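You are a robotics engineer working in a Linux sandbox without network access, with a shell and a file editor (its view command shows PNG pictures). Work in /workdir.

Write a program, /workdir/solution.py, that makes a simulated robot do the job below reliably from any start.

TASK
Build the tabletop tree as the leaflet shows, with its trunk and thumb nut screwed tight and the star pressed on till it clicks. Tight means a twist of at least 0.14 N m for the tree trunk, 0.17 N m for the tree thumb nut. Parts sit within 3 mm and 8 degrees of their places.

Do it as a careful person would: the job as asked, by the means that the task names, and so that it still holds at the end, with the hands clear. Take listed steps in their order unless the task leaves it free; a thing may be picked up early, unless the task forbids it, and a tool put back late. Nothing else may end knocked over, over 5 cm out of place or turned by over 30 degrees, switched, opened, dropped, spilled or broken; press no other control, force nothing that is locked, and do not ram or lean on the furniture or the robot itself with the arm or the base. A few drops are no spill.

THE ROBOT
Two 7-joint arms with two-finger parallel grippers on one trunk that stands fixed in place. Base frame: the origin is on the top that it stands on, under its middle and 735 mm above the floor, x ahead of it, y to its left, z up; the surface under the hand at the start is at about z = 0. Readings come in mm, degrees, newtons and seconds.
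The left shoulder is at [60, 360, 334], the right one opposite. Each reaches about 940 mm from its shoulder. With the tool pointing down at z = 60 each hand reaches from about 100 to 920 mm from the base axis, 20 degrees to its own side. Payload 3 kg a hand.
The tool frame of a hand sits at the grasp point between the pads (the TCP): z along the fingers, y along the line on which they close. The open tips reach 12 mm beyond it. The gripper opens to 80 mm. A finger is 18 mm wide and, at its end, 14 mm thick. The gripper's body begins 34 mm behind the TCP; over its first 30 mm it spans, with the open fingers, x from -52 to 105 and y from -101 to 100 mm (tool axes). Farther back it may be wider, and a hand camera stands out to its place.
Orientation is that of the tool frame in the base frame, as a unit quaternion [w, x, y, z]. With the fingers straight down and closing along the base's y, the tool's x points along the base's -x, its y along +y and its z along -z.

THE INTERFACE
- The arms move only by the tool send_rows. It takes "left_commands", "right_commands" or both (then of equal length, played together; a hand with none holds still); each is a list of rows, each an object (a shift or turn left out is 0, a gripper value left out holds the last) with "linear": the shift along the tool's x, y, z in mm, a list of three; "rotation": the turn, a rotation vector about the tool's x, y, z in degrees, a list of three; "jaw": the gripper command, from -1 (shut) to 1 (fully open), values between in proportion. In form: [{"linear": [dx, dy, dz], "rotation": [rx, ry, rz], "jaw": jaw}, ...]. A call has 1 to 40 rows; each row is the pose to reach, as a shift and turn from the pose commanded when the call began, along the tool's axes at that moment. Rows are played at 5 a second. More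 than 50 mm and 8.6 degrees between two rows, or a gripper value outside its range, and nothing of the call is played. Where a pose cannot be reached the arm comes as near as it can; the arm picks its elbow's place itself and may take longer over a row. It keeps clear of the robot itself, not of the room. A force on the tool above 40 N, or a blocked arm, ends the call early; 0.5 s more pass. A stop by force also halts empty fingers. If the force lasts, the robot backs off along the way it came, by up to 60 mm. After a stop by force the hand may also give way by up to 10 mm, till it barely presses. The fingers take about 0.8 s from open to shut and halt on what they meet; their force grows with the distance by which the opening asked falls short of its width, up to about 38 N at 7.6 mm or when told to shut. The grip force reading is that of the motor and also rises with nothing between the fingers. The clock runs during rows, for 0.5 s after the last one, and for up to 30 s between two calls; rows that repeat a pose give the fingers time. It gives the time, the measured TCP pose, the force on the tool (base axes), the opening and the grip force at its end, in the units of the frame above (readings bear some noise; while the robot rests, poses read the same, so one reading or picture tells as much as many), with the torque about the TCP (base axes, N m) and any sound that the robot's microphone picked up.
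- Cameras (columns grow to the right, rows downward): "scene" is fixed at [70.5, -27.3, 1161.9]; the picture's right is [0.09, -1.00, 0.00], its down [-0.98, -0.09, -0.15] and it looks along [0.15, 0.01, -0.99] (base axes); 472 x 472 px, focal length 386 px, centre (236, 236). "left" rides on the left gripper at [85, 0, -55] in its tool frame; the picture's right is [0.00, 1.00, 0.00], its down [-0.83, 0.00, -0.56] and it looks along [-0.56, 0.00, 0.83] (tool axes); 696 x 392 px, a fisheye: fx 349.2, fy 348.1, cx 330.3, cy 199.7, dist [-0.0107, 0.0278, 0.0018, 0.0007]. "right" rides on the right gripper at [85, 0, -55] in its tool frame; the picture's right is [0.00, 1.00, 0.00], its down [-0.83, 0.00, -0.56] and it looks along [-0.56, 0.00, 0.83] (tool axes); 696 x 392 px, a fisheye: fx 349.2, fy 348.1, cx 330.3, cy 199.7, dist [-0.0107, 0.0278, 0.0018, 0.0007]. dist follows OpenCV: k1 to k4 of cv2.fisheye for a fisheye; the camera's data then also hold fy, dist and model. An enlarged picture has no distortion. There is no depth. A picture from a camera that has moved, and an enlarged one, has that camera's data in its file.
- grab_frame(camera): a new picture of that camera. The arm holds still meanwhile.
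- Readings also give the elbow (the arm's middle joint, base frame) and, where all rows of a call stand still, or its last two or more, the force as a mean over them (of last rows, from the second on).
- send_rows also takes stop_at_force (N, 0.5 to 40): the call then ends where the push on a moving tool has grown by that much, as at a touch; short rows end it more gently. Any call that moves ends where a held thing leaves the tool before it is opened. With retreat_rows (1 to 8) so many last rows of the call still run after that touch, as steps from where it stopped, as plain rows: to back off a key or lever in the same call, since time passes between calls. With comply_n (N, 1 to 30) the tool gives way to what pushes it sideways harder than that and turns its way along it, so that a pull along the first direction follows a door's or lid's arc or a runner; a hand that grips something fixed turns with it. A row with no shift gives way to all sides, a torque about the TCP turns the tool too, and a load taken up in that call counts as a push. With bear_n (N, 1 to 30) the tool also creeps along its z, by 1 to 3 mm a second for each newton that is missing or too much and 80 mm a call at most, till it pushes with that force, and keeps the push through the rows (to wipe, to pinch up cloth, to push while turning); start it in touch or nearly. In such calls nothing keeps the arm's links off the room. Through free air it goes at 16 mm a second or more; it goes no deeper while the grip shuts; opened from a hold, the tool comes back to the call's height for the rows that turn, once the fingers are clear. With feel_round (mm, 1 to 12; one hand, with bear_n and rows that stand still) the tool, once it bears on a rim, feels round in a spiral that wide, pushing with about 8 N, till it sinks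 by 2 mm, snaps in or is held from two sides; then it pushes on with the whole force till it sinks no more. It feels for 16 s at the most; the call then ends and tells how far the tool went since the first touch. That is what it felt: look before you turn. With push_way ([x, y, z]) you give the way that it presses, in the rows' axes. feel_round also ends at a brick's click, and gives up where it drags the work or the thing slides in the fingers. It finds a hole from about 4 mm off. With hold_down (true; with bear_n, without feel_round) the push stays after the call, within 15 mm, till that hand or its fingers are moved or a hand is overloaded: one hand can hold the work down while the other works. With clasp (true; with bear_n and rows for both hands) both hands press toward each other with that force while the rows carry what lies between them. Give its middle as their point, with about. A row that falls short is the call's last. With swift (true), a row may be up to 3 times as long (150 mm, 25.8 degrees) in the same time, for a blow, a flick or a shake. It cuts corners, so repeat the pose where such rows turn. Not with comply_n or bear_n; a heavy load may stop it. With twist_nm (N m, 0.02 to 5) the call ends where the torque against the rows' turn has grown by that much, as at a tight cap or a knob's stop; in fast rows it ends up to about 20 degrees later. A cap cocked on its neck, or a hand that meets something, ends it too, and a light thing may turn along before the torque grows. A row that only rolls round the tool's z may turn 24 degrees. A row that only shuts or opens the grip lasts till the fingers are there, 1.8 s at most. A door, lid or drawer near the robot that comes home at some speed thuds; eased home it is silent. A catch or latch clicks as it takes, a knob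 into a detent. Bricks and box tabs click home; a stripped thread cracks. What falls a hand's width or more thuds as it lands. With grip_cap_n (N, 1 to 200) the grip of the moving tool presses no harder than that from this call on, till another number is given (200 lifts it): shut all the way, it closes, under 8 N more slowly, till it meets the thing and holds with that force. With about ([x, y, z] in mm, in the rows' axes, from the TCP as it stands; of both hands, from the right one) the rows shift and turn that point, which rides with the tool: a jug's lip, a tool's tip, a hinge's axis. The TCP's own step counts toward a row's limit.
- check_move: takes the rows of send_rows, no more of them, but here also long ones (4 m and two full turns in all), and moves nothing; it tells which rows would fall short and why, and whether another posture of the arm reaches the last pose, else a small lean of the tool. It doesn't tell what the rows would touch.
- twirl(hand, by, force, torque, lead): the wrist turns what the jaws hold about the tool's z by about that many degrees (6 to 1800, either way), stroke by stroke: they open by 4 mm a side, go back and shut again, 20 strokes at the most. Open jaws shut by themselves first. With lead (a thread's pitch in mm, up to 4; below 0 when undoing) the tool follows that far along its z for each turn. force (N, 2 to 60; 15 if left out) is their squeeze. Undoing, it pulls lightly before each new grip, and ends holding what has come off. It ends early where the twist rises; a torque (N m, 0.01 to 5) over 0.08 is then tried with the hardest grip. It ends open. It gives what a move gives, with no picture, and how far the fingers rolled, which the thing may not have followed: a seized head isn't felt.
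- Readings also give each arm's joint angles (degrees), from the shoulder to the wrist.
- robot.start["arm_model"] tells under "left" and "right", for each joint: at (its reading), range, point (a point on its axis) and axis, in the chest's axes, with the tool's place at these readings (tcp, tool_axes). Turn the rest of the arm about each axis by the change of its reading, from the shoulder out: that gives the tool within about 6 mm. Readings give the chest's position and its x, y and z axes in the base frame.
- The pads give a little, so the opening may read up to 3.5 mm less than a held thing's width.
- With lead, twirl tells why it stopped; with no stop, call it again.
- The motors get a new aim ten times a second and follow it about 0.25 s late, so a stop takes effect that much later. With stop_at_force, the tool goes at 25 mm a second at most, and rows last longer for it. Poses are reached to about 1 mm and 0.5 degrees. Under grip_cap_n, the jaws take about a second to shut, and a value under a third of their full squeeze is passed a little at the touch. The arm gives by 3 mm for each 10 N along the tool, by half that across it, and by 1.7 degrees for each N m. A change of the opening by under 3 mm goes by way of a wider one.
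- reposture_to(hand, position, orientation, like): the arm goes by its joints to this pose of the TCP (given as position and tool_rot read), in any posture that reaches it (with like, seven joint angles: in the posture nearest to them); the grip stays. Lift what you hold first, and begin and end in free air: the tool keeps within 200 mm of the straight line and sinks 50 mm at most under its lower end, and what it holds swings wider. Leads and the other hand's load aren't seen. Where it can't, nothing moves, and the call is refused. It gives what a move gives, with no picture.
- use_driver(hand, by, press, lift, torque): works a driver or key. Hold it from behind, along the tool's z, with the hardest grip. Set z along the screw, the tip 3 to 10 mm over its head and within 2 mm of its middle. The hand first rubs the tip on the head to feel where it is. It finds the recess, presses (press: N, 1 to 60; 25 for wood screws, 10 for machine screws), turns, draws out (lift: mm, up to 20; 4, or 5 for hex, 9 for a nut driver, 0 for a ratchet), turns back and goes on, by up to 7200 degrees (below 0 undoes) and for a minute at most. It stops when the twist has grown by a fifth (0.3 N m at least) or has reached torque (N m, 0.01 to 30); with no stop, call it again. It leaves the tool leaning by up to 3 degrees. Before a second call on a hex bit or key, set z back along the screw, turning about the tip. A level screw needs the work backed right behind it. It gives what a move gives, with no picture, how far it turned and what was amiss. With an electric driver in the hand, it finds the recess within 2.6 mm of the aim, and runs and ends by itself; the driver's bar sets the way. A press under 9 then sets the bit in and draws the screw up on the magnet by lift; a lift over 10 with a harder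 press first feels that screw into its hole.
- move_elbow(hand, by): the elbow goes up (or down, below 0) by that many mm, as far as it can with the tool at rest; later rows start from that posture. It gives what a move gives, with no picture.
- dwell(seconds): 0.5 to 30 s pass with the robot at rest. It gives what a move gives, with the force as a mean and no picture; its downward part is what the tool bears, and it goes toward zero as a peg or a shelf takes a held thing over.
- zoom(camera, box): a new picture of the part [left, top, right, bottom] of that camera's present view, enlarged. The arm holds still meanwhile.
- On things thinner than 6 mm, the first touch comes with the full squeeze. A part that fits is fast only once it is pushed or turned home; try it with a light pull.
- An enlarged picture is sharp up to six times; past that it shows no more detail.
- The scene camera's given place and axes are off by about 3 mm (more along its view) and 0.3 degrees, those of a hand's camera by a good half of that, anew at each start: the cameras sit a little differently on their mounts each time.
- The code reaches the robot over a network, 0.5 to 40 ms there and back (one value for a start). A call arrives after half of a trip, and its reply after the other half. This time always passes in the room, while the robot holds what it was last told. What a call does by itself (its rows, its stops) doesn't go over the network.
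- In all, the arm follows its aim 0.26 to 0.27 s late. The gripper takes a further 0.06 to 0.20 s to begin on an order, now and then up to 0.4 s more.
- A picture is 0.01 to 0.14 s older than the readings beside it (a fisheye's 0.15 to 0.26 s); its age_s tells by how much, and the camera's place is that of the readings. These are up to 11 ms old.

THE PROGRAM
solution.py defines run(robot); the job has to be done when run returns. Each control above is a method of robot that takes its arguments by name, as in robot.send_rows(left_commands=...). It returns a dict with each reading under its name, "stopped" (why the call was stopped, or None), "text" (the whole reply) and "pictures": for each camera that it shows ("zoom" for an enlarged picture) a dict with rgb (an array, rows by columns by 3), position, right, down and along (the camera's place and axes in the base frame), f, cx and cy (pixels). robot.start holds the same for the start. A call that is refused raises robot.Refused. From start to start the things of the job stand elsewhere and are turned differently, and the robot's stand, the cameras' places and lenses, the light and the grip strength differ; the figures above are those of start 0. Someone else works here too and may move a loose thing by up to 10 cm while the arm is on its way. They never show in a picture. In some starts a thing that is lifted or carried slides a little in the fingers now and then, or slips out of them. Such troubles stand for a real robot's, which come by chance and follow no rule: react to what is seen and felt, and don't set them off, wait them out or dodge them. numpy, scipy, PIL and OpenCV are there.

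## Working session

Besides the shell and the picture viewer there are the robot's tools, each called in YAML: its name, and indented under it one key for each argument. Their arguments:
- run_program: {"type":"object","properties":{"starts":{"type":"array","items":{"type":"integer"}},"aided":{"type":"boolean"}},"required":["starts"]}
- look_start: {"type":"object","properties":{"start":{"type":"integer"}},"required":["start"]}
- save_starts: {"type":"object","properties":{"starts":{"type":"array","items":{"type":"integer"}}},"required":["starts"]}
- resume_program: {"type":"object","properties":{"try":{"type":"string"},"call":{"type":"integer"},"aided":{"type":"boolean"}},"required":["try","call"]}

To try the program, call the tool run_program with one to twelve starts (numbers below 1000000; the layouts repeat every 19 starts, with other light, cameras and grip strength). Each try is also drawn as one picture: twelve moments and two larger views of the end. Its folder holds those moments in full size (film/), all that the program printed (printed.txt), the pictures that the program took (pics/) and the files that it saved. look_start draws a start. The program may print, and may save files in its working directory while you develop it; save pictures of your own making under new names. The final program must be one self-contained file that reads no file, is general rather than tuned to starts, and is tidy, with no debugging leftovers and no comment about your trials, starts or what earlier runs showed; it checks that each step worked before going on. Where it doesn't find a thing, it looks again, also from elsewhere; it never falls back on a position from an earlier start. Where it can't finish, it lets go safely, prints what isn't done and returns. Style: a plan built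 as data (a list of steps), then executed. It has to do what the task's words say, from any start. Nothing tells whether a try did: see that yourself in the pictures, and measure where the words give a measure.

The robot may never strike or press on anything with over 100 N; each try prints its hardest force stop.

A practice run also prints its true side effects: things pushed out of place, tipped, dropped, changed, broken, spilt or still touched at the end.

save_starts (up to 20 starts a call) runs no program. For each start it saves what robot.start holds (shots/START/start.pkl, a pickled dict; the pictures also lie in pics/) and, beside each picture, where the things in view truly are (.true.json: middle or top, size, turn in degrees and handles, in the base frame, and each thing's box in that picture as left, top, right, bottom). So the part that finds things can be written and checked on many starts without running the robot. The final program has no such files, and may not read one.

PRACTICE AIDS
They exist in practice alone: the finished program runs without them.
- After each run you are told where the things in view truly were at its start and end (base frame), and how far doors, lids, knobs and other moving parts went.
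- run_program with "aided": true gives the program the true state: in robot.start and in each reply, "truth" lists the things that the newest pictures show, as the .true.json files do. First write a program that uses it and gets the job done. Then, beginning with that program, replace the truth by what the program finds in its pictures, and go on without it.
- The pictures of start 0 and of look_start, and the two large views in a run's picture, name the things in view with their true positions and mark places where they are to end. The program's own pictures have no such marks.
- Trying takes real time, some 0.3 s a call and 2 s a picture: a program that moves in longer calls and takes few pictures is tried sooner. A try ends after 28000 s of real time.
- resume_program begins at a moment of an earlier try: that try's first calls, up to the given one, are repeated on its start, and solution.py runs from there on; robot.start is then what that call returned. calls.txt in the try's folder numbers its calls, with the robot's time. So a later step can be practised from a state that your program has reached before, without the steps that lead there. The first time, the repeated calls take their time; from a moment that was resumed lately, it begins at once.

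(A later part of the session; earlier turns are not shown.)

```bash
cd /workdir && cat src/a_geometry.py src/b_shapes.py; cat devlog.py; cat build.py; cat tmp/L.sh; ls runs | tail -20; ls runs/019*
```

```text
"""Builds the tabletop tree with two arms, from the pictures of the hand cameras.

Lengths are in mm, angles in degrees, poses are 4 x 4 matrices in the base frame.
"""
import collections
import contextlib
import functools
import itertools
from dataclasses import dataclass, field, replace

import cv2
import numpy as np
from scipy.spatial import ConvexHull
from scipy.spatial.transform import Rotation

# ---------------------------------------------------------------- poses


def make_pose(axes, place):
    pose = np.eye(4)
    pose[:3, :3], pose[:3, 3] = axes, place
    return pose


def shift(x=0.0, y=0.0, z=0.0):
    return make_pose(np.eye(3), (x, y, z))


def twist(step):
    """The pose of a shift and a rotation vector, given as six numbers."""
    return make_pose(cv2.Rodrigues(np.radians(np.array(step[3:], float)))[0], step[:3])


def untwist(pose):
    return np.r_[pose[:3, 3], Rotation.from_matrix(pose[:3, :3]).as_rotvec(degrees=True)]


def turn(x=0.0, y=0.0, z=0.0):
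    return twist([0, 0, 0, x, y, z])


def inv(pose):
    return make_pose(pose[:3, :3].T, -pose[:3, :3].T @ pose[:3, 3])


def apply(pose, points):
    return np.asarray(points, float) @ pose[:3, :3].T + pose[:3, 3]


def origin(pose):
    return pose[:3, 3].copy()


def heading(pose):
    return np.degrees(np.arctan2(pose[1, 0], pose[0, 0]))


def lean(pose):
    return np.degrees(np.arccos(np.clip(pose[2, 2], -1, 1)))


def wrap(angle, period=360):
    return (angle + period / 2) % period - period / 2


def first(item):
    return item[0]


def norm(vectors):
    return np.sqrt(np.einsum("...i,...i", vectors, vectors))


def unit(vectors):
    return vectors / (norm(vectors)[..., None] + 1e-12)


def pointing(yaw, pitch):
    """Fingers down, the camera behind them as seen along yaw. Pitch raises the camera."""
    return turn(z=yaw) @ turn(y=180 + pitch)


# ---------------------------------------------------------------- shapes


def line(start, end, spacing):
    """Samples of a straight edge, each a point and a direction."""
    start, end = np.array(start, float), np.array(end, float)
    count = max(1, round(norm(end - start) / spacing))
    points = start + np.outer((np.arange(count) + 0.5) / count, end - start)
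    return np.stack([points, np.tile(unit(end - start), (count, 1))], 1)


def ring(radius, z, count=48):
    """Samples of a round edge about the z axis."""
    angle = np.arange(count) * 2 * np.pi / count
    cos, sin = np.cos(angle), np.sin(angle)
    return np.stack([np.c_[radius * cos, radius * sin, 0 * cos + z], np.c_[-sin, cos, 0 * cos]], 1)


def drum(radius, low, high):
    return np.vstack([ring(radius, z, 16)[:, 0] for z in (low, high)])


def box(xs, ys, zs):
    return np.stack(np.meshgrid(xs, ys, zs), -1).reshape(-1, 3).astype(float)


def slab(profile, half):
    """The corners of a profile in x and z that is drawn out along y."""
    return np.array([(x, y, z) for x, z in profile for y in (-half, half)], float)


def slab_edges(profile, half, spacing):
    edges = []
    for (x0, z0), (x1, z1) in zip(profile, profile[1:] + profile[:1]):
        edges += [line((x0, y, z0), (x1, y, z1), spacing) for y in (-half, half)]
        edges.append(line((x0, -half, z0), (x0, half, z0), spacing))
    return edges


def surface(corners, spacing):
    """Points spread over a convex solid."""
    points = []
    for a, b, c in corners[ConvexHull(corners).simplices]:
        count = int(max(norm(b - a), norm(c - a), norm(c - b)) / spacing * 2) + 1
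        u, v = np.array(np.triu_indices(count + 1)) / count
        points.append(a + np.outer(u, b - a) + np.outer(1 - v, c - a))
    points = np.vstack([corners, *points])
    return points[np.unique(np.round(points / spacing), axis=0, return_index=True)[1]]


class Shape:
    """Convex solids, the edges that show in a picture, and barrels whose sides show too.

    A dark shape is known to be darker than what lies around it.
    """

    def __init__(self, solids, edges=(), barrels=(), dark=False, spacing=4.0):
        self.planes = [np.unique(ConvexHull(s).equations.round(5), axis=0) for s in solids]
        self.edges = np.vstack([np.zeros((0, 2, 3)), *edges])
        points = np.vstack([*solids, self.edges[:, 0]])
        self.corners = points[ConvexHull(points).vertices]
        self.skin = np.vstack([surface(s, spacing) for s in solids])
        self.middle = (self.corners.min(0) + self.corners.max(0)) / 2
        self.radius = norm(self.corners - self.middle).max()
        self.barrels, self.dark = barrels, dark

    def outline(self, eye):
        """The edge samples that are seen from eye."""
        edges = [self.edges]
        for ends, count in self.barrels:
            if norm(eye[:2]) > 2 * ends[0][0]:
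                for side in (-1, 1):
                    angle = np.arctan2(eye[1], eye[0]) + side * np.arccos(ends[0][0] / norm(eye[:2]))
                    start, end = [(r * np.cos(angle), r * np.sin(angle), z) for r, z in ends[::side]]
                    edges.append(line(start, end, (ends[1][1] - ends[0][1]) / count))
        edges = np.vstack(edges)
        return edges[~self.hides(edges[:, 0], eye, -0.3)]

    def distance(self, points):
        """A lower bound of the distance from the shape to the nearest of some points, 30 mm at most."""
        points = points[((points > self.corners.min(0) - 30) & (points < self.corners.max(0) + 30)).all(1)]
        return min((planes[:, :3] @ points.T + planes[:, 3:]).max(0).min(initial=30) for planes in self.planes)

    def hides(self, points, eye, margin):
        """Which points lie behind the shape, grown by margin, as seen from eye."""
        hidden = np.zeros(len(points), bool)
        if (norm(np.cross(unit(points - eye), self.middle - eye)) > self.radius + 5).all():
            return hidden
        for planes in self.planes:
            near = points @ planes[:, :3].T + planes[:, 3] - margin
            far = planes[:, :3] @ eye + planes[:, 3] - margin
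            share = near / (near - far + 1e-12)
            enter = np.where(near > 0, np.where(far > 0, 2, share), 0).max(1)
            leave = np.where((near <= 0) & (far > 0), share, 1).min(1)
            hidden |= enter < leave
        return hidden


def turned_shape(low, high, *rings):
    """A round part whose side runs from low to high, with further rings; each is a radius and a height."""
    edges = [ring(radius, z) for radius, z in (low, high, *rings)]
    return Shape([np.vstack([ring(*end, 16)[:, 0] for end in (low, high)])], edges, [((low, high), 8)])


def bough_shape(length, notch_up):
    slope = [(length / 2, 0), (length / 2, 3.2), (length / 2 - 26, 26)]
    if notch_up:
        half, web = slope + [(9.4, 26), (7.4, 24), (7.4, 13)], (0, 13)
    else:
        half, web = [(7.4, 13), (7.4, 2), (9.4, 0)] + slope, (13, 26)
    profile = half + [(-x, z) for x, z in reversed(half)]
    wings = [slab([(side * x, z) for x, z in half + [(7.4, 2 * web[0])]], 7) for side in (-1, 1)]
    edges = slab_edges(profile, 7, 3) + [ring(3.5, z, 24) for z in web]
    return Shape(wings + [box((-12, 12), (-7, 7), web)], edges)


def star_shape():
    angles, radii = np.radians(np.arange(10) * 36), np.tile([29.6, 13.3], 5)
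    profile = list(zip(radii * np.sin(angles), 26 + radii * np.cos(angles)))
    rays = [slab([(0, 26), profile[i - 1], profile[i], profile[i + 1]], 5.9) for i in range(0, 10, 2)]
    return Shape(rays + [drum(5.5, 0, 16)], slab_edges(profile, 5.9, 2) + [ring(5.5, 0, 16)])


def rod_shape(low, top, count, *solids):
    """A 6 mm rod with a chamfered tip."""
    edges = [ring(1.9, top, 24), ring(2.9, top - 1.5, 32)]
    return [drum(2.9, low, top - 1.5), *solids], edges, [(((2.9, low), (2.9, top - 1.5)), count)]


def trunk_shape():
    solids, edges, barrels = rod_shape(FOOT_TOP, TRUNK_TOP, 70, drum(13.9, 0, FOOT_TOP))
    edges += [ring(13.9, 0), ring(13.9, FOOT_TOP)]
    return Shape(solids, edges, barrels + [(((13.9, 0), (13.9, FOOT_TOP)), 12)], spacing=3)


BASE_TOP, STUD_TOP, FOOT_TOP, TRUNK_TOP = 26, 10, 26, 197
BASE = Shape([drum(75, 0, BASE_TOP)], [ring(75, BASE_TOP, 120), ring(75, 0, 120)], dark=True, spacing=6)
STUD = Shape(*rod_shape(0, STUD_TOP, 16))
ROD_TIP = Shape(*rod_shape(TRUNK_TOP - 60, TRUNK_TOP, 45))
TRUNK, STAR = trunk_shape(), star_shape()
COLLAR = turned_shape((27, 0), (25, 20), (15.2, 0), (15.2, 20))
BEAD = turned_shape((12, 0.8), (12, 13.2), (4.3, 0), (4.3, 14), (3.5, 0.8), (3.5, 13.2))
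NUT = turned_shape((12.2, 0.6), (12.2, 9.4), (11.85, 0), (11.85, 10), (4.05, 0), (4.05, 10))
LEAFLET = Shape([slab([(0, 0), (193, 265), (205, 0)], 210)],
                [line((0, -210, 0), (0, 210, 0), 5)] + [line((0, y, 0), (193, y, 265), 5) for y in (-210, 210)],
                spacing=10)

PAD_EDGES = np.array([
    [(8.9, 1.5, 8.8), (8.9, 8.5, 8.85)], [(8.9, 9.25, 8), (8.9, 9.35, -5.4)],
    [(-8.6, 1, -6.1), (-8.6, 7, -6.25)], [(8.9, 14.05, 7.6), (8.9, 14.1, -2.9)],
    [(8.15, 8.2, -6.2), (-7.85, 8.2, -6.2)], [(-8.6, 8.25, -7.7), (-8.6, 12.05, -15.2)]])
PAD = 2.5  # the middle of a pad along the tool's z
HAND = Shape([
    np.vstack([box((-19, 19), (-102, 102), [-34]), box((-32, 32), (-102, 102), [-100])]),
    box((-52.5, -20), (-17, 17), (-44.5, -90)),
    slab([(25, -89), (68, -72), (68, -92), (25, -110)], 10),
    slab([(68, -72), (78, -59), (88, -52.5), (97, -49), (104.5, -60), (95, -92), (68, -92)], 16),
    drum(46, -100, -160), box((-22, 22), (-100, 100), (-125, -160))], spacing=6)
FINGER_SOLIDS = [box((-9, 9), (0, 14.5), (-7, 12)),
                 np.vstack([box((-9, 9), (7.5, 16), [-7]), box((-10.5, 10.5), (14, 27), (-24, -36))])]
FINGER = Shape(FINGER_SOLIDS, spacing=3)
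COLUMN = Shape([drum(95, 0, 410)], spacing=8)


def both_fingers(items, gap):
    return [(item + (0, gap / 2, 0)) * (1, side, 1) for item in items for side in (-1, 1)]


@functools.lru_cache(None)
def fingers(gap):
    return Shape(both_fingers(FINGER_SOLIDS, gap), spacing=30)


OPEN_PADS = Shape([drum(1, 0, 1)], [line(*edge, 0.5) for edge in both_fingers(PAD_EDGES, 80)])


"""dev instrumentation: logs calls, truth errors, saves states for resume, replay records"""
import numpy as np, pickle, time, os, json, traceback, functools, sys
np.set_printoptions(precision=1,suppress=True,linewidth=200)
class Abort(BaseException): pass
class Proxy:
    def __init__(s,robot,log):
        s.r=robot; s.start=robot.start; s.Refused=robot.Refused; s.n=0; s.log=log; s.truth=robot.start.get('truth') or []; s.t=robot.start.get('t'); s.hook=None
        s.rec=open('rec.pkl','wb'); pickle.dump(robot.start,s.rec)
    def __getattr__(s,name):
        def f(**k):
            if os.path.exists('/workdir/tmp/abort') or os.path.exists('/workdir/tmp/abort%d'%os.getpid()): raise Abort()
            if s.hook: s.hook(name,k)
            s.n+=1
            try: r=getattr(s.r,name)(**k)
            except s.Refused as e:
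                s.log('  #%d %s REFUSED %s'%(s.n,name,e)); pickle.dump((name,k,str(e)),s.rec); raise
            pickle.dump((name,k,{a:b for a,b in r.items() if a!='pictures'}),s.rec); s.rec.flush()
            if name=='zoom': s.truth=r.get('truth') or []
            s.t=r.get('t',s.t)
            h=k.get('hand') or ('left' if 'left_commands' in k else 'right' if 'right_commands' in k else None)
            ex=' | '.join(l for l in r['text'].split('\n') if not l.startswith(('left_','right_','chest','t:','left ','right ')) or 'out of reach' in l)
            o=' '.join('%s=%s'%(a[:5],b) for a,b in k.items() if not a.endswith('commands') and a not in('hand','push_way','position','orientation','like','hold_down'))
            if name in('dwell',): s.log('  #%d dwell'%s.n); return r
            ex=ex.replace('the force on the tool changed by as much as was asked','FORCE').replace("; the commanded pose now lies on the row's line, as far along as the tool got",'').replace('stopped in row','ST')
            if h and h+'_position' in r:
                s.log('  #%d %s %s n%d %s p%s F%s Tz%.2f gap%.1f q%s %s'%(s.n,name[:5],h[0],len(k.get(h+'_commands',())),o or '',r[h+'_position'],r[h+'_wrist_force'],r[h+'_ft_torque'][2],r[h+'_finger_gap'],np.round(r[h+'_joint angles'][3:]).astype(int).tolist(),ex[:260]))
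            else: s.log('  #%d %s %s %s'%(s.n,name,o,ex[:200] if name!='zoom' else ''))
            return r
        return f
def snapshot(job):
    return dict(parts=[(p.pose,p.placed) for p in job.parts],base=job.base.pose,fix=[(a.camera.fix,a.camera.wood) for a in job.arms],floor=job.floor and vars(job.floor),leaf=job.fixtures[2].pose if len(job.fixtures)>2 else None)
def restore(G,job,S):
    for p,(pose,pl) in zip(job.parts,S['parts']): p.pose,p.placed=pose,pl
    job.base.pose=S['base']
    for a,(f,w) in zip(job.arms,S['fix']): a.camera.fix,a.camera.wood=f,w
    job.floor=G['Floor'].__new__(G['Floor']); vars(job.floor).update(S['floor']); job.fixtures.append(G['Thing'](G['LEAFLET'],S['leaf']))
def instrument(G,P,log,cfg={}):
    Job,World,Arm=G['Job'],G['World'],G['Arm']; origin,heading,lean,inv,untwist=(G[k] for k in('origin','heading','lean','inv','untwist'))
    def terr(name,mid,pose):
        T=[t for t in P.truth if t['name'].endswith(name)]
        if not T: return 'no truth'
        t=min(T,key=lambda t:np.linalg.norm(mid-t['centre']))
        return 'err %s yaw %.1f tilt %.1f/%s'%(mid-t['centre'],G['wrap'](heading(pose)-t['yaw'],180),lean(pose),t['tilt'])+(' tyaw %s'%t['yaw'] if name=='base' else '')
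    def show(t): return '%s None'%t.name if t.pose is None else '%s %s y%.1f %s'%(t.name,t.middle,heading(t.pose),terr(t.name,t.middle,t.pose))
    def way(w): return None if w is None else '%s c%.1f hold%s w%.0f at%s short%.0f'%(w.arm.side,w.cost,untwist(w.hold.tool@inv(G['pointing'](0,0))),w.hold.width,origin(w.pose),w.short)
    def wrapm(C,name,after=None,before=None):
        if not hasattr(C,name): return
        f=getattr(C,name)
        @functools.wraps(f)
        def g(s,*a,**k):
            c=time.process_time()
            if before: before(s,*a,**k)
            try: r=f(s,*a,**k)
            except G['Trouble'] as e:
                log('%s TROUBLE %s'%(name,e)); raise
            if after: log('%s [cpu %.1f] %s'%(name,time.process_time()-c,after(s,r,*a,**k)))
            return r
        setattr(C,name,g)
    like=G['likeness']; last=[]
    def likeness(*a): r=like(*a); last.append(round(float(r),2)); return r
    G['likeness']=likeness
    agr=G['agreement']; lasta=[]
    def agreement(*a): r=agr(*a); lasta.append(round(float(r),2)); return r
    G['agreement']=agreement
    wrapm(Arm,'calibrate',lambda s,r:'%s %s %s %s'%(s.side,r,untwist(s.camera.fix),lasta[-1]))
    wrapm(World,'look_for',lambda s,r,*a:' | '.join('%s %s'%(t.name,'None' if t.pose is None else np.round(t.middle)) for t in [s.base]+s.parts if not getattr(t,'placed',0)))
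    wrapm(World,'sight',lambda s,r,arm,part,*a:show(part)+' like %s'%last[-3:])
    wrapm(World,'sight_tip',lambda s,r,*a:show(s.base)+' agr %s'%lasta[-2:]+' trunk '+terr('trunk',s.base.middle+[0,0,111.5],s.base.pose))
    prev=[None]
    def held(s,r,arm):
        t=arm.riders(arm.pose)[1]; return 'change %s %s agr %s'%(untwist(inv(prev[0])@arm.hold.tool),terr(arm.part.name,t.middle,t.pose),lasta[-2:])
    wrapm(World,'sight_held',held,lambda s,arm:prev.__setitem__(0,arm.hold.tool))
    wrapm(World,'find_on_rod',lambda s,r,part,*a:'%s %s miss %s like %s'%(r,show(part),untwist(inv(s.seat(part))@part.pose) if part.pose is not None else None,last[-2:]))
    wrapm(Job,'improve',lambda s,r,part:'%s: take %s / put %s'%(part.name,way(r[0]),way(r[1])))
    wrapm(Job,'take',lambda s,r,part,*a,**k:part.name)
    wrapm(Job,'enter',lambda s,r,arm,part:'%s peck %s'%(way(r),origin(r.pose)-origin(s.seat(part))))
    wrapm(Job,'twist',lambda s,r,*a:'%.3f'%r)
    wrapm(Job,'hand_over',lambda s,r,*a:'',lambda s,*a:log('HANDOVER'))
    def step(s,action,part,*a):
        i=s.parts.index(part); log('STEP %d %s (after call %d)'%(i,part.name,P.n)); pickle.dump(snapshot(s),open('state%d.pkl'%i,'wb'))
        if i==cfg.get('stop'): raise Abort()
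    wrapm(Job,'carry_out',lambda s,r,*a:str(r),step)
def main(G,robot,cfg):
    os.makedirs('/workdir/tmp/live',exist_ok=True)
    f=open('log.txt','w'); live=open('/workdir/tmp/live/%d_%d.txt'%(time.time()%100000,os.getpid()),'w'); t0=time.time(); P=None
    def log(m):
        for o in (f,live): o.write('%4.0f %5.0f %s\n'%(time.time()-t0,P.t if P else 0,m)); o.flush()
    P=Proxy(robot,log); instrument(G,P,log,cfg)
    G['print']=lambda *a:(log('PRINT '+' '.join(map(str,a))),print(*a))
    try:
        if cfg.get('script'):
            D=dict(G); D.update(P=P,log=log,cfg=cfg,restore=restore,G=G); exec(cfg['script'],D)
        elif cfg.get('state'):
            plan=G['make_plan'](); job=G['Job'](P,[s[1] for s in plan])
            restore(G,job,pickle.load(open(cfg['state'],'rb')))
            for st in plan:
                if not st[1].placed and not job.carry_out(*st): break
            job.withdraw()
        else: G['_run'](P)
    except Abort: log('ABORT')
    except Exception: log(traceback.format_exc()); print(traceback.format_exc()[-600:])
    import resource; log('END cpu %.0f rss %.0f'%(time.process_time(),resource.getrusage(0).ru_maxrss/1000))
"""python3 build.py [final | key=value ...]  (script=FILE, state=FILE, stop=N)"""
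import sys,glob
src=''.join(open(f).read() for f in sorted(glob.glob('/workdir/src/[a-z]_*.py')))
if sys.argv[1:]!=['final']:
    cfg=dict(a.split('=',1) for a in sys.argv[1:])
    if 'script' in cfg: cfg['script']=open(cfg['script']).read()
    if 'stop' in cfg: cfg['stop']=int(cfg['stop'])
    src+="\n\n_run = run\ndef run(robot):\n    import sys; sys.path.insert(0,'/workdir'); import devlog\n    devlog.main(globals(),robot,%r)\n"%cfg
compile(src,'solution.py','exec'); open('/workdir/solution.py','w').write(src); print(len(src.split('\n')),'lines')
#!/bin/bash
# L.sh run from to [width]: call lines without zoom/dwell
awk -v a=$2 -v b=$3 '{ if ($3 ~ /^#/) { n=substr($3,2)+0 } } n>=a && n<=b' /workdir/runs/$1/log.txt | grep -v -e zoom -e dwell | cut -c12- | sed -e 's/send_ //' -e 's/  */ /g' -e 's/, /,/g' -e 's/stop_=/s/' -e 's/ (\(left\|right\) hand)//' -e 's/the torque against.*/TWIST/' -e 's/ q\[[^]]*,\([-0-9]*\)\]/ j\1/' | cut -c1-${4:-130}
017_start0
017_start11
017_start13
017_start2
017_start7
018_start0
018_start11
018_start13
018_start16
018_start17
018_start18
018_start2
018_start7
019_start0
019_start13
019_start16
019_start17
019_start18
019_start2
019_start7
runs/019_start0:
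calls.txt
film
film.png
log.txt
pics
printed.txt
rec.pkl
solution.py
state0.pkl
state1.pkl
state2.pkl
state3.pkl
state4.pkl

runs/019_start13:
calls.txt
film
film.png
log.txt
pics
printed.txt
rec.pkl
solution.py
state0.pkl
state1.pkl
state2.pkl
state3.pkl
state4.pkl
state5.pkl
state6.pkl
state7.pkl

runs/019_start16:
calls.txt
film
film.png
log.txt
pics
printed.txt
rec.pkl
solution.py
state0.pkl
state1.pkl
state2.pkl

runs/019_start17:
calls.txt
film
film.png
log.txt
pics
printed.txt
rec.pkl
solution.py
state0.pkl
state1.pkl

runs/019_start18:
calls.txt
film
film.png
log.txt
pics
printed.txt
rec.pkl
solution.py
state0.pkl
state1.pkl

runs/019_start2:
calls.txt
film
film.png
log.txt
pics
printed.txt
rec.pkl
solution.py
state0.pkl
state1.pkl
state10.pkl
state2.pkl
state3.pkl
state4.pkl
state5.pkl
state6.pkl
state7.pkl
state8.pkl
state9.pkl

runs/019_start7:
calls.txt
film
film.png
log.txt
pics
printed.txt
rec.pkl
solution.py
state0.pkl
state1.pkl
state2.pkl
state3.pkl
state4.pkl
state5.pkl
```

```bash
cd /workdir && grep -v '  #' runs/019_start2/log.txt | cut -c6-200 | sed -n '1,200p' | grep -v -e '^ *[0-9]* improve' | tail -n +20 | cut -c1-170
```

```text
 1584 twist [cpu 0.0] 0.138
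 1609 twist [cpu 0.0] 0.077
 1614 twist [cpu 0.0] 0.101
 1620 twist [cpu 0.0] 0.109
 1625 twist [cpu 0.0] 0.114
 1631 twist [cpu 0.0] 0.102
 1655 twist [cpu 0.0] 0.062
 1660 twist [cpu 0.0] 0.138
 1666 twist [cpu 0.0] 0.120
 1671 twist [cpu 0.0] 0.174
 1677 twist [cpu 0.0] 0.221
 1679 carry_out [cpu 60.5] True
 1679 STEP 1 collar (after call 227)
 1702 sight [cpu 1.8] collar [541.1 169.1  19.1] y-3.1 err [ 0.1 -0.9  0.1] yaw 86.9 tilt 0.0/0 like [0.91, 0.91, 0.91]
 1713 take [cpu 3.3] collar
 1722 sight_tip [cpu 2.4] base [413.1  44.4  22.7] y0.0 err [ 0.1 -0.6 -4.3] yaw -76.0 tilt 0.0/0 tyaw -104.0 agr [0.4, 0.44] trunk err [ 0.1 -0.6  0.2] yaw 82.0 tilt 0.0
 1722 sight_held [cpu 0.2] change [ 0.   0.1  0.3 -0.   0.  -0. ] err [-0.5 -0.7  0.4] yaw -76.8 tilt 0.1/0 agr [0.89, 0.77]
 1730 enter [cpu 3.7] left c9.8 hold[ 4.5  0.1 14.9  0.  36.   0. ] w54 at[413.1  44.4  35.7] short89 peck [0. 0. 0.]
 1745 find_on_rod [cpu 0.5] True collar [412.1  44.   45.2] y0.4 err [ 0.1 -0.   0.2] yaw 63.4 tilt 0.2/0 miss [-1.  -0.5 -0.5 -0.2 -0.   0.4] like [0.83, 0.83]
 1745 carry_out [cpu 12.1] True
 1745 STEP 2 longest dark bough (after call 262)
 1767 sight [cpu 2.0] longest dark bough [402.5 304.9  22.1] y89.9 err [ 1.5 -0.1  0.1] yaw -0.1 tilt 0.0/0 like [0.78, 0.76, 0.76]
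 1777 take [cpu 3.2] longest dark bough
 1787 sight_tip [cpu 2.4] base [414.4  44.7  22.6] y0.0 no truth agr [0.45, 0.42] trunk err [ 1.4 -0.3  0.1] yaw 82.0 tilt 0.0/0
 1787 sight_held [cpu 0.3] change [ 0.4 -0.1  0.2 -0.  -0.2 -0. ] err [0.4 0.4 0.9] yaw 0.0 tilt 0.4/0 agr [0.8, 0.83]
 1795 enter [cpu 3.7] right c0.1 hold[-48.2  -0.1  15.6   0.  -30.2   0. ] w14 at[414.4  44.7  63.6] short0 peck [0. 0. 0.]
 1814 find_on_rod [cpu 2.2] True longest dark bough [414.5  45.6  76.2] y90.2 err [1.5 0.6 0.2] yaw 0.2 tilt 0.4/0 miss [ 0.8 -0.2 -0.4 -0.3  0.2  0.2] like [0.81, 0.81]
 1814 carry_out [cpu 13.0] True
 1814 STEP 3 longest pale bough (after call 297)
 1829 sight [cpu 2.0] longest pale bough [ 475.6 -290.1   22.1] y99.2 err [ 1.6 -0.1  0.1] yaw 0.2 tilt 0.0/0 like [0.84, 0.84, 0.84]
 1838 take [cpu 2.6] longest pale bough
 1848 sight_tip [cpu 2.5] base [414.1  47.   22.5] y0.0 err [ 1.1  2.  -4.5] yaw -76.0 tilt 0.0/0 tyaw -104.0 agr [0.56, 0.49] trunk err [1.1 2.  0. ] yaw 82.0 tilt 0.0/0
 1848 sight_held [cpu 0.2] change [ 0.7 -0.1  0.3 -0.  -0.1 -0.1] err [-0.3 -0.2  1.6] yaw 0.1 tilt 0.2/0 agr [0.88, 0.88]
 1881 sight_tip [cpu 2.4] base [414.   47.1  21.6] y0.0 err [ 1.   2.1 -5.4] yaw -76.0 tilt 0.0/0 tyaw -104.0 agr [0.53, 0.52] trunk err [ 1.   2.1 -0.9] yaw 82.0 tilt 0.
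 1881 sight_held [cpu 0.2] change [-0.2 -0.  -0.  -0.  -0.1 -0. ] err [-0.8  0.   1. ] yaw 0.1 tilt 0.1/0 agr [0.89, 0.89]
 1902 enter [cpu 7.8] right c0.2 hold[-46.4  -0.1  18.8   0.  -30.1   0.1] w14 at[413.   45.3  62.6] short0 peck [-1.  -1.7  0. ]
 1923 find_on_rod [cpu 2.2] True longest pale bough [414.1  47.1  76.3] y-0.2 err [1.1 2.1 0.3] yaw -0.2 tilt 0.8/0 miss [ 0.2  0.2  0.6  0.8 -0.2 -0.2] like [0.8, 0.8]
 1923 carry_out [cpu 16.3] True
 1923 STEP 4 bead (after call 363)
 1940 sight [cpu 1.8] bead [131.1 106.8   7.1] y-3.0 err [1.1 0.8 0.1] yaw 76.0 tilt 0.0/0 like [0.76, 0.76, 0.76]
 1951 take [cpu 2.7] bead
 1960 sight_tip [cpu 2.4] base [414.3  46.8  22.9] y0.0 err [ 1.3  1.8 -4.1] yaw -76.0 tilt 0.0/0 tyaw -104.0 agr [0.5, 0.5] trunk err [1.3 1.8 0.4] yaw 82.0 tilt 0.0/0
 1960 sight_held [cpu 0.3] change [-1.   0.  -0.4 -0.   0.  -0. ] err [-0.1  0.7 -0. ] yaw -82.2 tilt 0.1/0 agr [0.72, 0.65]
 1984 enter [cpu 3.8] right c7.6 hold[ 5.4  0.  15.9  0.  36.  -0. ] w24 at[413.1  46.   89.9] short34 peck [-1.2 -0.9  0. ]
 1999 find_on_rod [cpu 0.5] True bead [414.   47.4  96.9] y0.0 err [1.  2.4 0.9] yaw -21.0 tilt 0.3/0 miss [-0.3  0.5  0.  -0.3 -0.   0. ] like [0.85, 0.85]
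 1999 carry_out [cpu 11.4] True
 1999 STEP 5 long dark bough (after call 406)
 2031 sight [cpu 1.7] long dark bough [611.7 334.4  22.3] y38.0 err [ 0.7 -0.6  0.3] yaw 0.0 tilt 0.0/0 like [0.82, 0.83, 0.83]
 2041 take [cpu 2.7] long dark bough
 2060 sight TROUBLE the long dark bough is not where it was
 2060 take TROUBLE the long dark bough is not where it was
 2060 PRINT long dark bough: the long dark bough is not where it was
 2079 find_on_rod [cpu 2.1] False long dark bough None miss None like [0.06, 0.02]
 2079 look_for [cpu 10.1] base [413.  45.  23.] | long dark bough [441. 247.  22.] | long pale bough [ 294. -262.   22.] | bead [238. -34.  16.] | short dark bough [483. 
 2102 sight [cpu 1.9] long dark bough [440.6 246.8  22.5] y90.1 err [-0.4 -0.2  0.5] yaw 0.1 tilt 0.0/0 like [0.74, 0.76, 0.76]
 2112 take [cpu 2.7] long dark bough
 2121 sight_tip [cpu 2.6] base [413.4  44.5  21.5] y0.0 err [ 0.4 -0.5 -5.5] yaw -76.0 tilt 0.0/0 tyaw -104.0 agr [0.49, 0.53] trunk err [ 0.4 -0.5 -1. ] yaw 82.0 tilt 0.
 2121 sight_held [cpu 0.3] change [-0.1  0.  -0.1  0.  -0.2  0. ] err [ 0.1  0.  -0.3] yaw -0.2 tilt 0.3/0 agr [0.79, 0.73]
 2141 enter [cpu 4.0] left c0.6 hold[-44.    0.   18.    0.  -30.2  -0. ] w14 at[412.2  45.4 102.5] short0 peck [-1.2  0.9  0. ]
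 2157 find_on_rod [cpu 2.2] True long dark bough [413.3  44.6 116.8] y90.1 err [ 0.3 -0.4  0.8] yaw 0.1 tilt 0.2/0 miss [ 0.1  0.1  1.3  0.2 -0.   0.1] like [0.78, 0.78]
 2157 carry_out [cpu 45.5] True
 2157 STEP 6 long pale bough (after call 491)
 2180 sight [cpu 1.8] long pale bough [ 293.5 -262.    22.6] y13.1 err [-0.5 -1.   0.6] yaw 0.1 tilt 0.0/0 like [0.72, 0.76, 0.76]
 2190 take [cpu 3.0] long pale bough
 2200 sight_tip [cpu 2.7] base [412.6  44.7  21.7] y0.0 err [-0.4 -0.3 -5.3] yaw -76.0 tilt 0.0/0 tyaw -104.0 agr [0.39, 0.38] trunk err [-0.4 -0.3 -0.8] yaw 82.0 tilt 0.
 2200 sight_held [cpu 0.3] change [-0.3  0.1  0.3  0.  -0.3  0. ] err [-0.2 -0.4  0.6] yaw -0.1 tilt 0.2/0 agr [0.79, 0.81]
 2214 enter [cpu 4.4] left c0.2 hold[-45.8   0.1  15.1   0.  -30.3  -0. ] w14 at[414.1  44.7 102.7] short0 peck [1.5 0.  0. ]
 2236 find_on_rod [cpu 2.2] True long pale bough [412.8  44.8 116.4] y0.2 err [-0.2 -0.2  0.4] yaw 0.2 tilt 0.3/0 miss [ 0.2  0.1  0.7  0.2 -0.2  0.2] like [0.77, 0.77]
 2236 carry_out [cpu 13.5] True
 2236 STEP 7 bead (after call 535)
 2258 sight [cpu 2.1] bead [238.4 -31.2  16.4] y3.0 err [0.4 1.8 0.4] yaw -36.0 tilt 0.0/0 like [0.73, 0.72, 0.72]
 2268 take [cpu 3.5] bead
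 2275 sight_tip [cpu 2.7] base [414.2  47.   22.7] y0.0 err [ 1.2  2.  -4.3] yaw -76.0 tilt 0.0/0 tyaw -104.0 agr [0.5, 0.39] trunk err [1.2 2.  0.2] yaw 82.0 tilt 0.0/0
 2275 sight_held [cpu 0.3] change [-1.8 -0.  -2.4 -0.   0.8 -0. ] err [-0.4  0.2 -0.1] yaw -72.2 tilt 0.9/1 agr [0.35, 0.7]
 2300 enter [cpu 4.4] right c1.7 hold[ 7.1 -0.  18.4  0.  36.8  0. ] w24 at[413.   46.1 129.7] short0 peck [-1.2 -0.9  0. ]
 2314 find_on_rod [cpu 0.6] True bead [413.5  46.9 136.7] y0.0 err [0.5 1.9 0.7] yaw -12.0 tilt 0.2/0 miss [-0.7 -0.1 -0.  -0.1  0.1  0. ] like [0.88, 0.88]
 2314 carry_out [cpu 12.3] True
 2314 STEP 8 short dark bough (after call 580)
 2333 sight [cpu 1.7] short dark bough [483.4 403.2  22.6] y100.2 err [ 0.4 -0.8  0.6] yaw 0.2 tilt 0.0/0 like [0.8, 0.8, 0.8]
 2342 take [cpu 2.8] short dark bough
 2352 sight_tip [cpu 2.3] base [413.6  44.9  23. ] y0.0 err [ 0.6 -0.1 -4. ] yaw -76.0 tilt 0.0/0 tyaw -104.0 agr [0.5, 0.54] trunk err [ 0.6 -0.1  0.5] yaw 82.0 tilt 0.0
 2352 sight_held [cpu 0.3] change [-0.   0.1  0.1 -0.   0.9  0.1] err [ 0.2 -0.1  0.4] yaw 0.1 tilt 0.7/0 agr [0.85, 0.84]
 2360 enter [cpu 3.5] left c0.5 hold[27.2  0.1 16.   0.  15.9 -0.1] w14 at[413.6  44.9 144. ] short0 peck [0. 0. 0.]
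 2376 find_on_rod [cpu 2.0] True short dark bough [412.5  44.4 156.5] y89.9 err [-0.5 -0.6  0.5] yaw -0.1 tilt 0.2/0 miss [-0.5  1.  -0.5 -0.1  0.1 -0.1] like [0.82, 0.81
 2376 carry_out [cpu 12.0] True
 2376 STEP 9 short pale bough (after call 615)
 2395 sight [cpu 1.7] short pale bough [ 402.4 -224.3   22.3] y89.9 err [1.4 0.7 0.3] yaw -0.1 tilt 0.0/0 like [0.86, 0.86, 0.86]
 2404 take [cpu 3.0] short pale bough
 2415 sight_tip [cpu 2.9] base [413.6  47.1  23. ] y0.0 err [ 0.6  2.1 -4. ] yaw -76.0 tilt 0.0/0 tyaw -104.0 agr [0.51, 0.51] trunk err [0.6 2.1 0.5] yaw 82.0 tilt 0.0/0
 2415 sight_held [cpu 0.2] change [-0.8 -0.   0.   0.   0.4 -0.1] err [-0.8 -0.1  0.2] yaw 0.3 tilt 0.3/0 agr [0.86, 0.7]
 2451 sight_tip [cpu 2.7] base [413.4  47.2  23. ] y0.0 err [ 0.4  2.2 -4. ] yaw -76.0 tilt 0.0/0 tyaw -104.0 agr [0.48, 0.47] trunk err [0.4 2.2 0.5] yaw 82.0 tilt 0.0/0
 2451 sight_held [cpu 0.2] change [-0. -0.  0. -0.  0.  0.] err [-0.6 -0.1 -0.4] yaw -0.2 tilt 0.2/0 agr [0.87, 0.67]
 2509 enter TROUBLE the hole was not found
 2509 PRINT short pale bough: the hole was not found
 2533 look_for [cpu 6.2] base [413.  46.  23.] | short pale bough None | bead [241. 146.  16.] | shortest dark bough [292. 391.  22.] | shortest pale bough [ 585. -297.  
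 2549 sight_tip [cpu 2.9] base [413.3  47.3  23. ] y0.0 err [ 0.3  2.3 -4. ] yaw -76.0 tilt 0.0/0 tyaw -104.0 agr [0.44, 0.44] trunk err [0.3 2.3 0.5] yaw 82.0 tilt 0.0/0
 2549 sight_held [cpu 0.2] change [-0.  -0.   0.1 -0.  -0.   0. ] err [-0.2 -0.3  0.5] yaw 0.2 tilt 0.4/0 agr [0.87, 0.69]
 2575 enter [cpu 4.5] right c0.6 hold[34.8 -0.  16.1 -0.  15.4  0. ] w14 at[413.8  45.9 144. ] short0 peck [ 0.5 -1.4  0. ]
 2591 find_on_rod [cpu 2.2] True short pale bough [415.3  48.  156.4] y-0.2 err [0.3 2.  0.4] yaw -0.2 tilt 0.2/0 miss [ 1.9  0.7 -0.6  0.2  0.  -0.2] like [0.79, 0.79]
 2591 carry_out [cpu 28.0] True
 2591 STEP 10 bead (after call 752)
 2602 sight TROUBLE the right hand fell short
 2602 take TROUBLE the right hand fell short
 2602 PRINT bead: the right hand fell short
 2603 look_for TROUBLE the right hand fell short
 2603 PRINT bead: the right hand fell short
 2603 carry_out [cpu 2.4] False
 2604 PRINT Not done: bead, shortest dark bough, shortest pale bough, thumb nut, star
 2604 END cpu 231 rss 323
```

```bash
cd /workdir && cat tw.py; cat tmp/ed.py
```

```text
exec(open('/workdir/tv.py').read().replace('[a-e]','[a-z]'))
st=pickle.load(open('shots/0/start.pkl','rb'))
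class Rb: start=st
def world(s):
    plan=make_plan(); J=Job(Rb(),[p[1] for p in plan]); P,base,leaf,F=layout(s)
    for a,b in zip(J.parts,P): a.pose=b.pose
    J.base.pose=base.pose; J.fixtures.append(leaf); J.floor=F
    return J
def recs(d):
    f=open(d+'/rec.pkl','rb'); st=pickle.load(f); R=[]
    try:
        while 1: R.append(pickle.load(f))
    except EOFError: return st,R
class Run:
    def __init__(s,d,state=None):
        s.d=d; s.st,s.R=recs(d); s.C=camsof(s.st)
        S=s.S=pickle.load(open(sorted(glob.glob(d+'/state*.pkl'),key=os.path.getmtime)[-1] if state is None else f'{d}/state{state}.pkl','rb'))
        for h,(f,w) in zip(('left','right'),S['fix']): s.C[h].fix,s.C[h].wood=f,w
        s.pic=dict(zip([i for i,r in enumerate(s.R,1) if r[0]=='zoom'],sorted(glob.glob(d+'/pics/*_zoom.png'),key=lambda f:int(os.path.basename(f).split('_')[0]))))
    def view(s,i):
        v=View(loadpic(s.pic[i]),s.C[s.R[i-1][1]['camera']]); v.truth={t['name']:t for t in s.R[i-1][2].get('truth') or []}; return v

def sub(f,a,b):
    f='/workdir/src/'+[x for x in __import__('os').listdir('/workdir/src') if x.startswith(f) and x.endswith('.py')][0]
    s=open(f).read(); assert s.count(a)==1,(f,a,s.count(a)); open(f,'w').write(s.replace(a,b))
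def between(f,a,b,new):
    f='/workdir/src/'+[x for x in __import__('os').listdir('/workdir/src') if x.startswith(f) and x.endswith('.py')][0]
    s=open(f).read(); i=s.index(a); j=s.index(b,i) if b else len(s); open(f,'w').write(s[:i]+new+s[j:])
```

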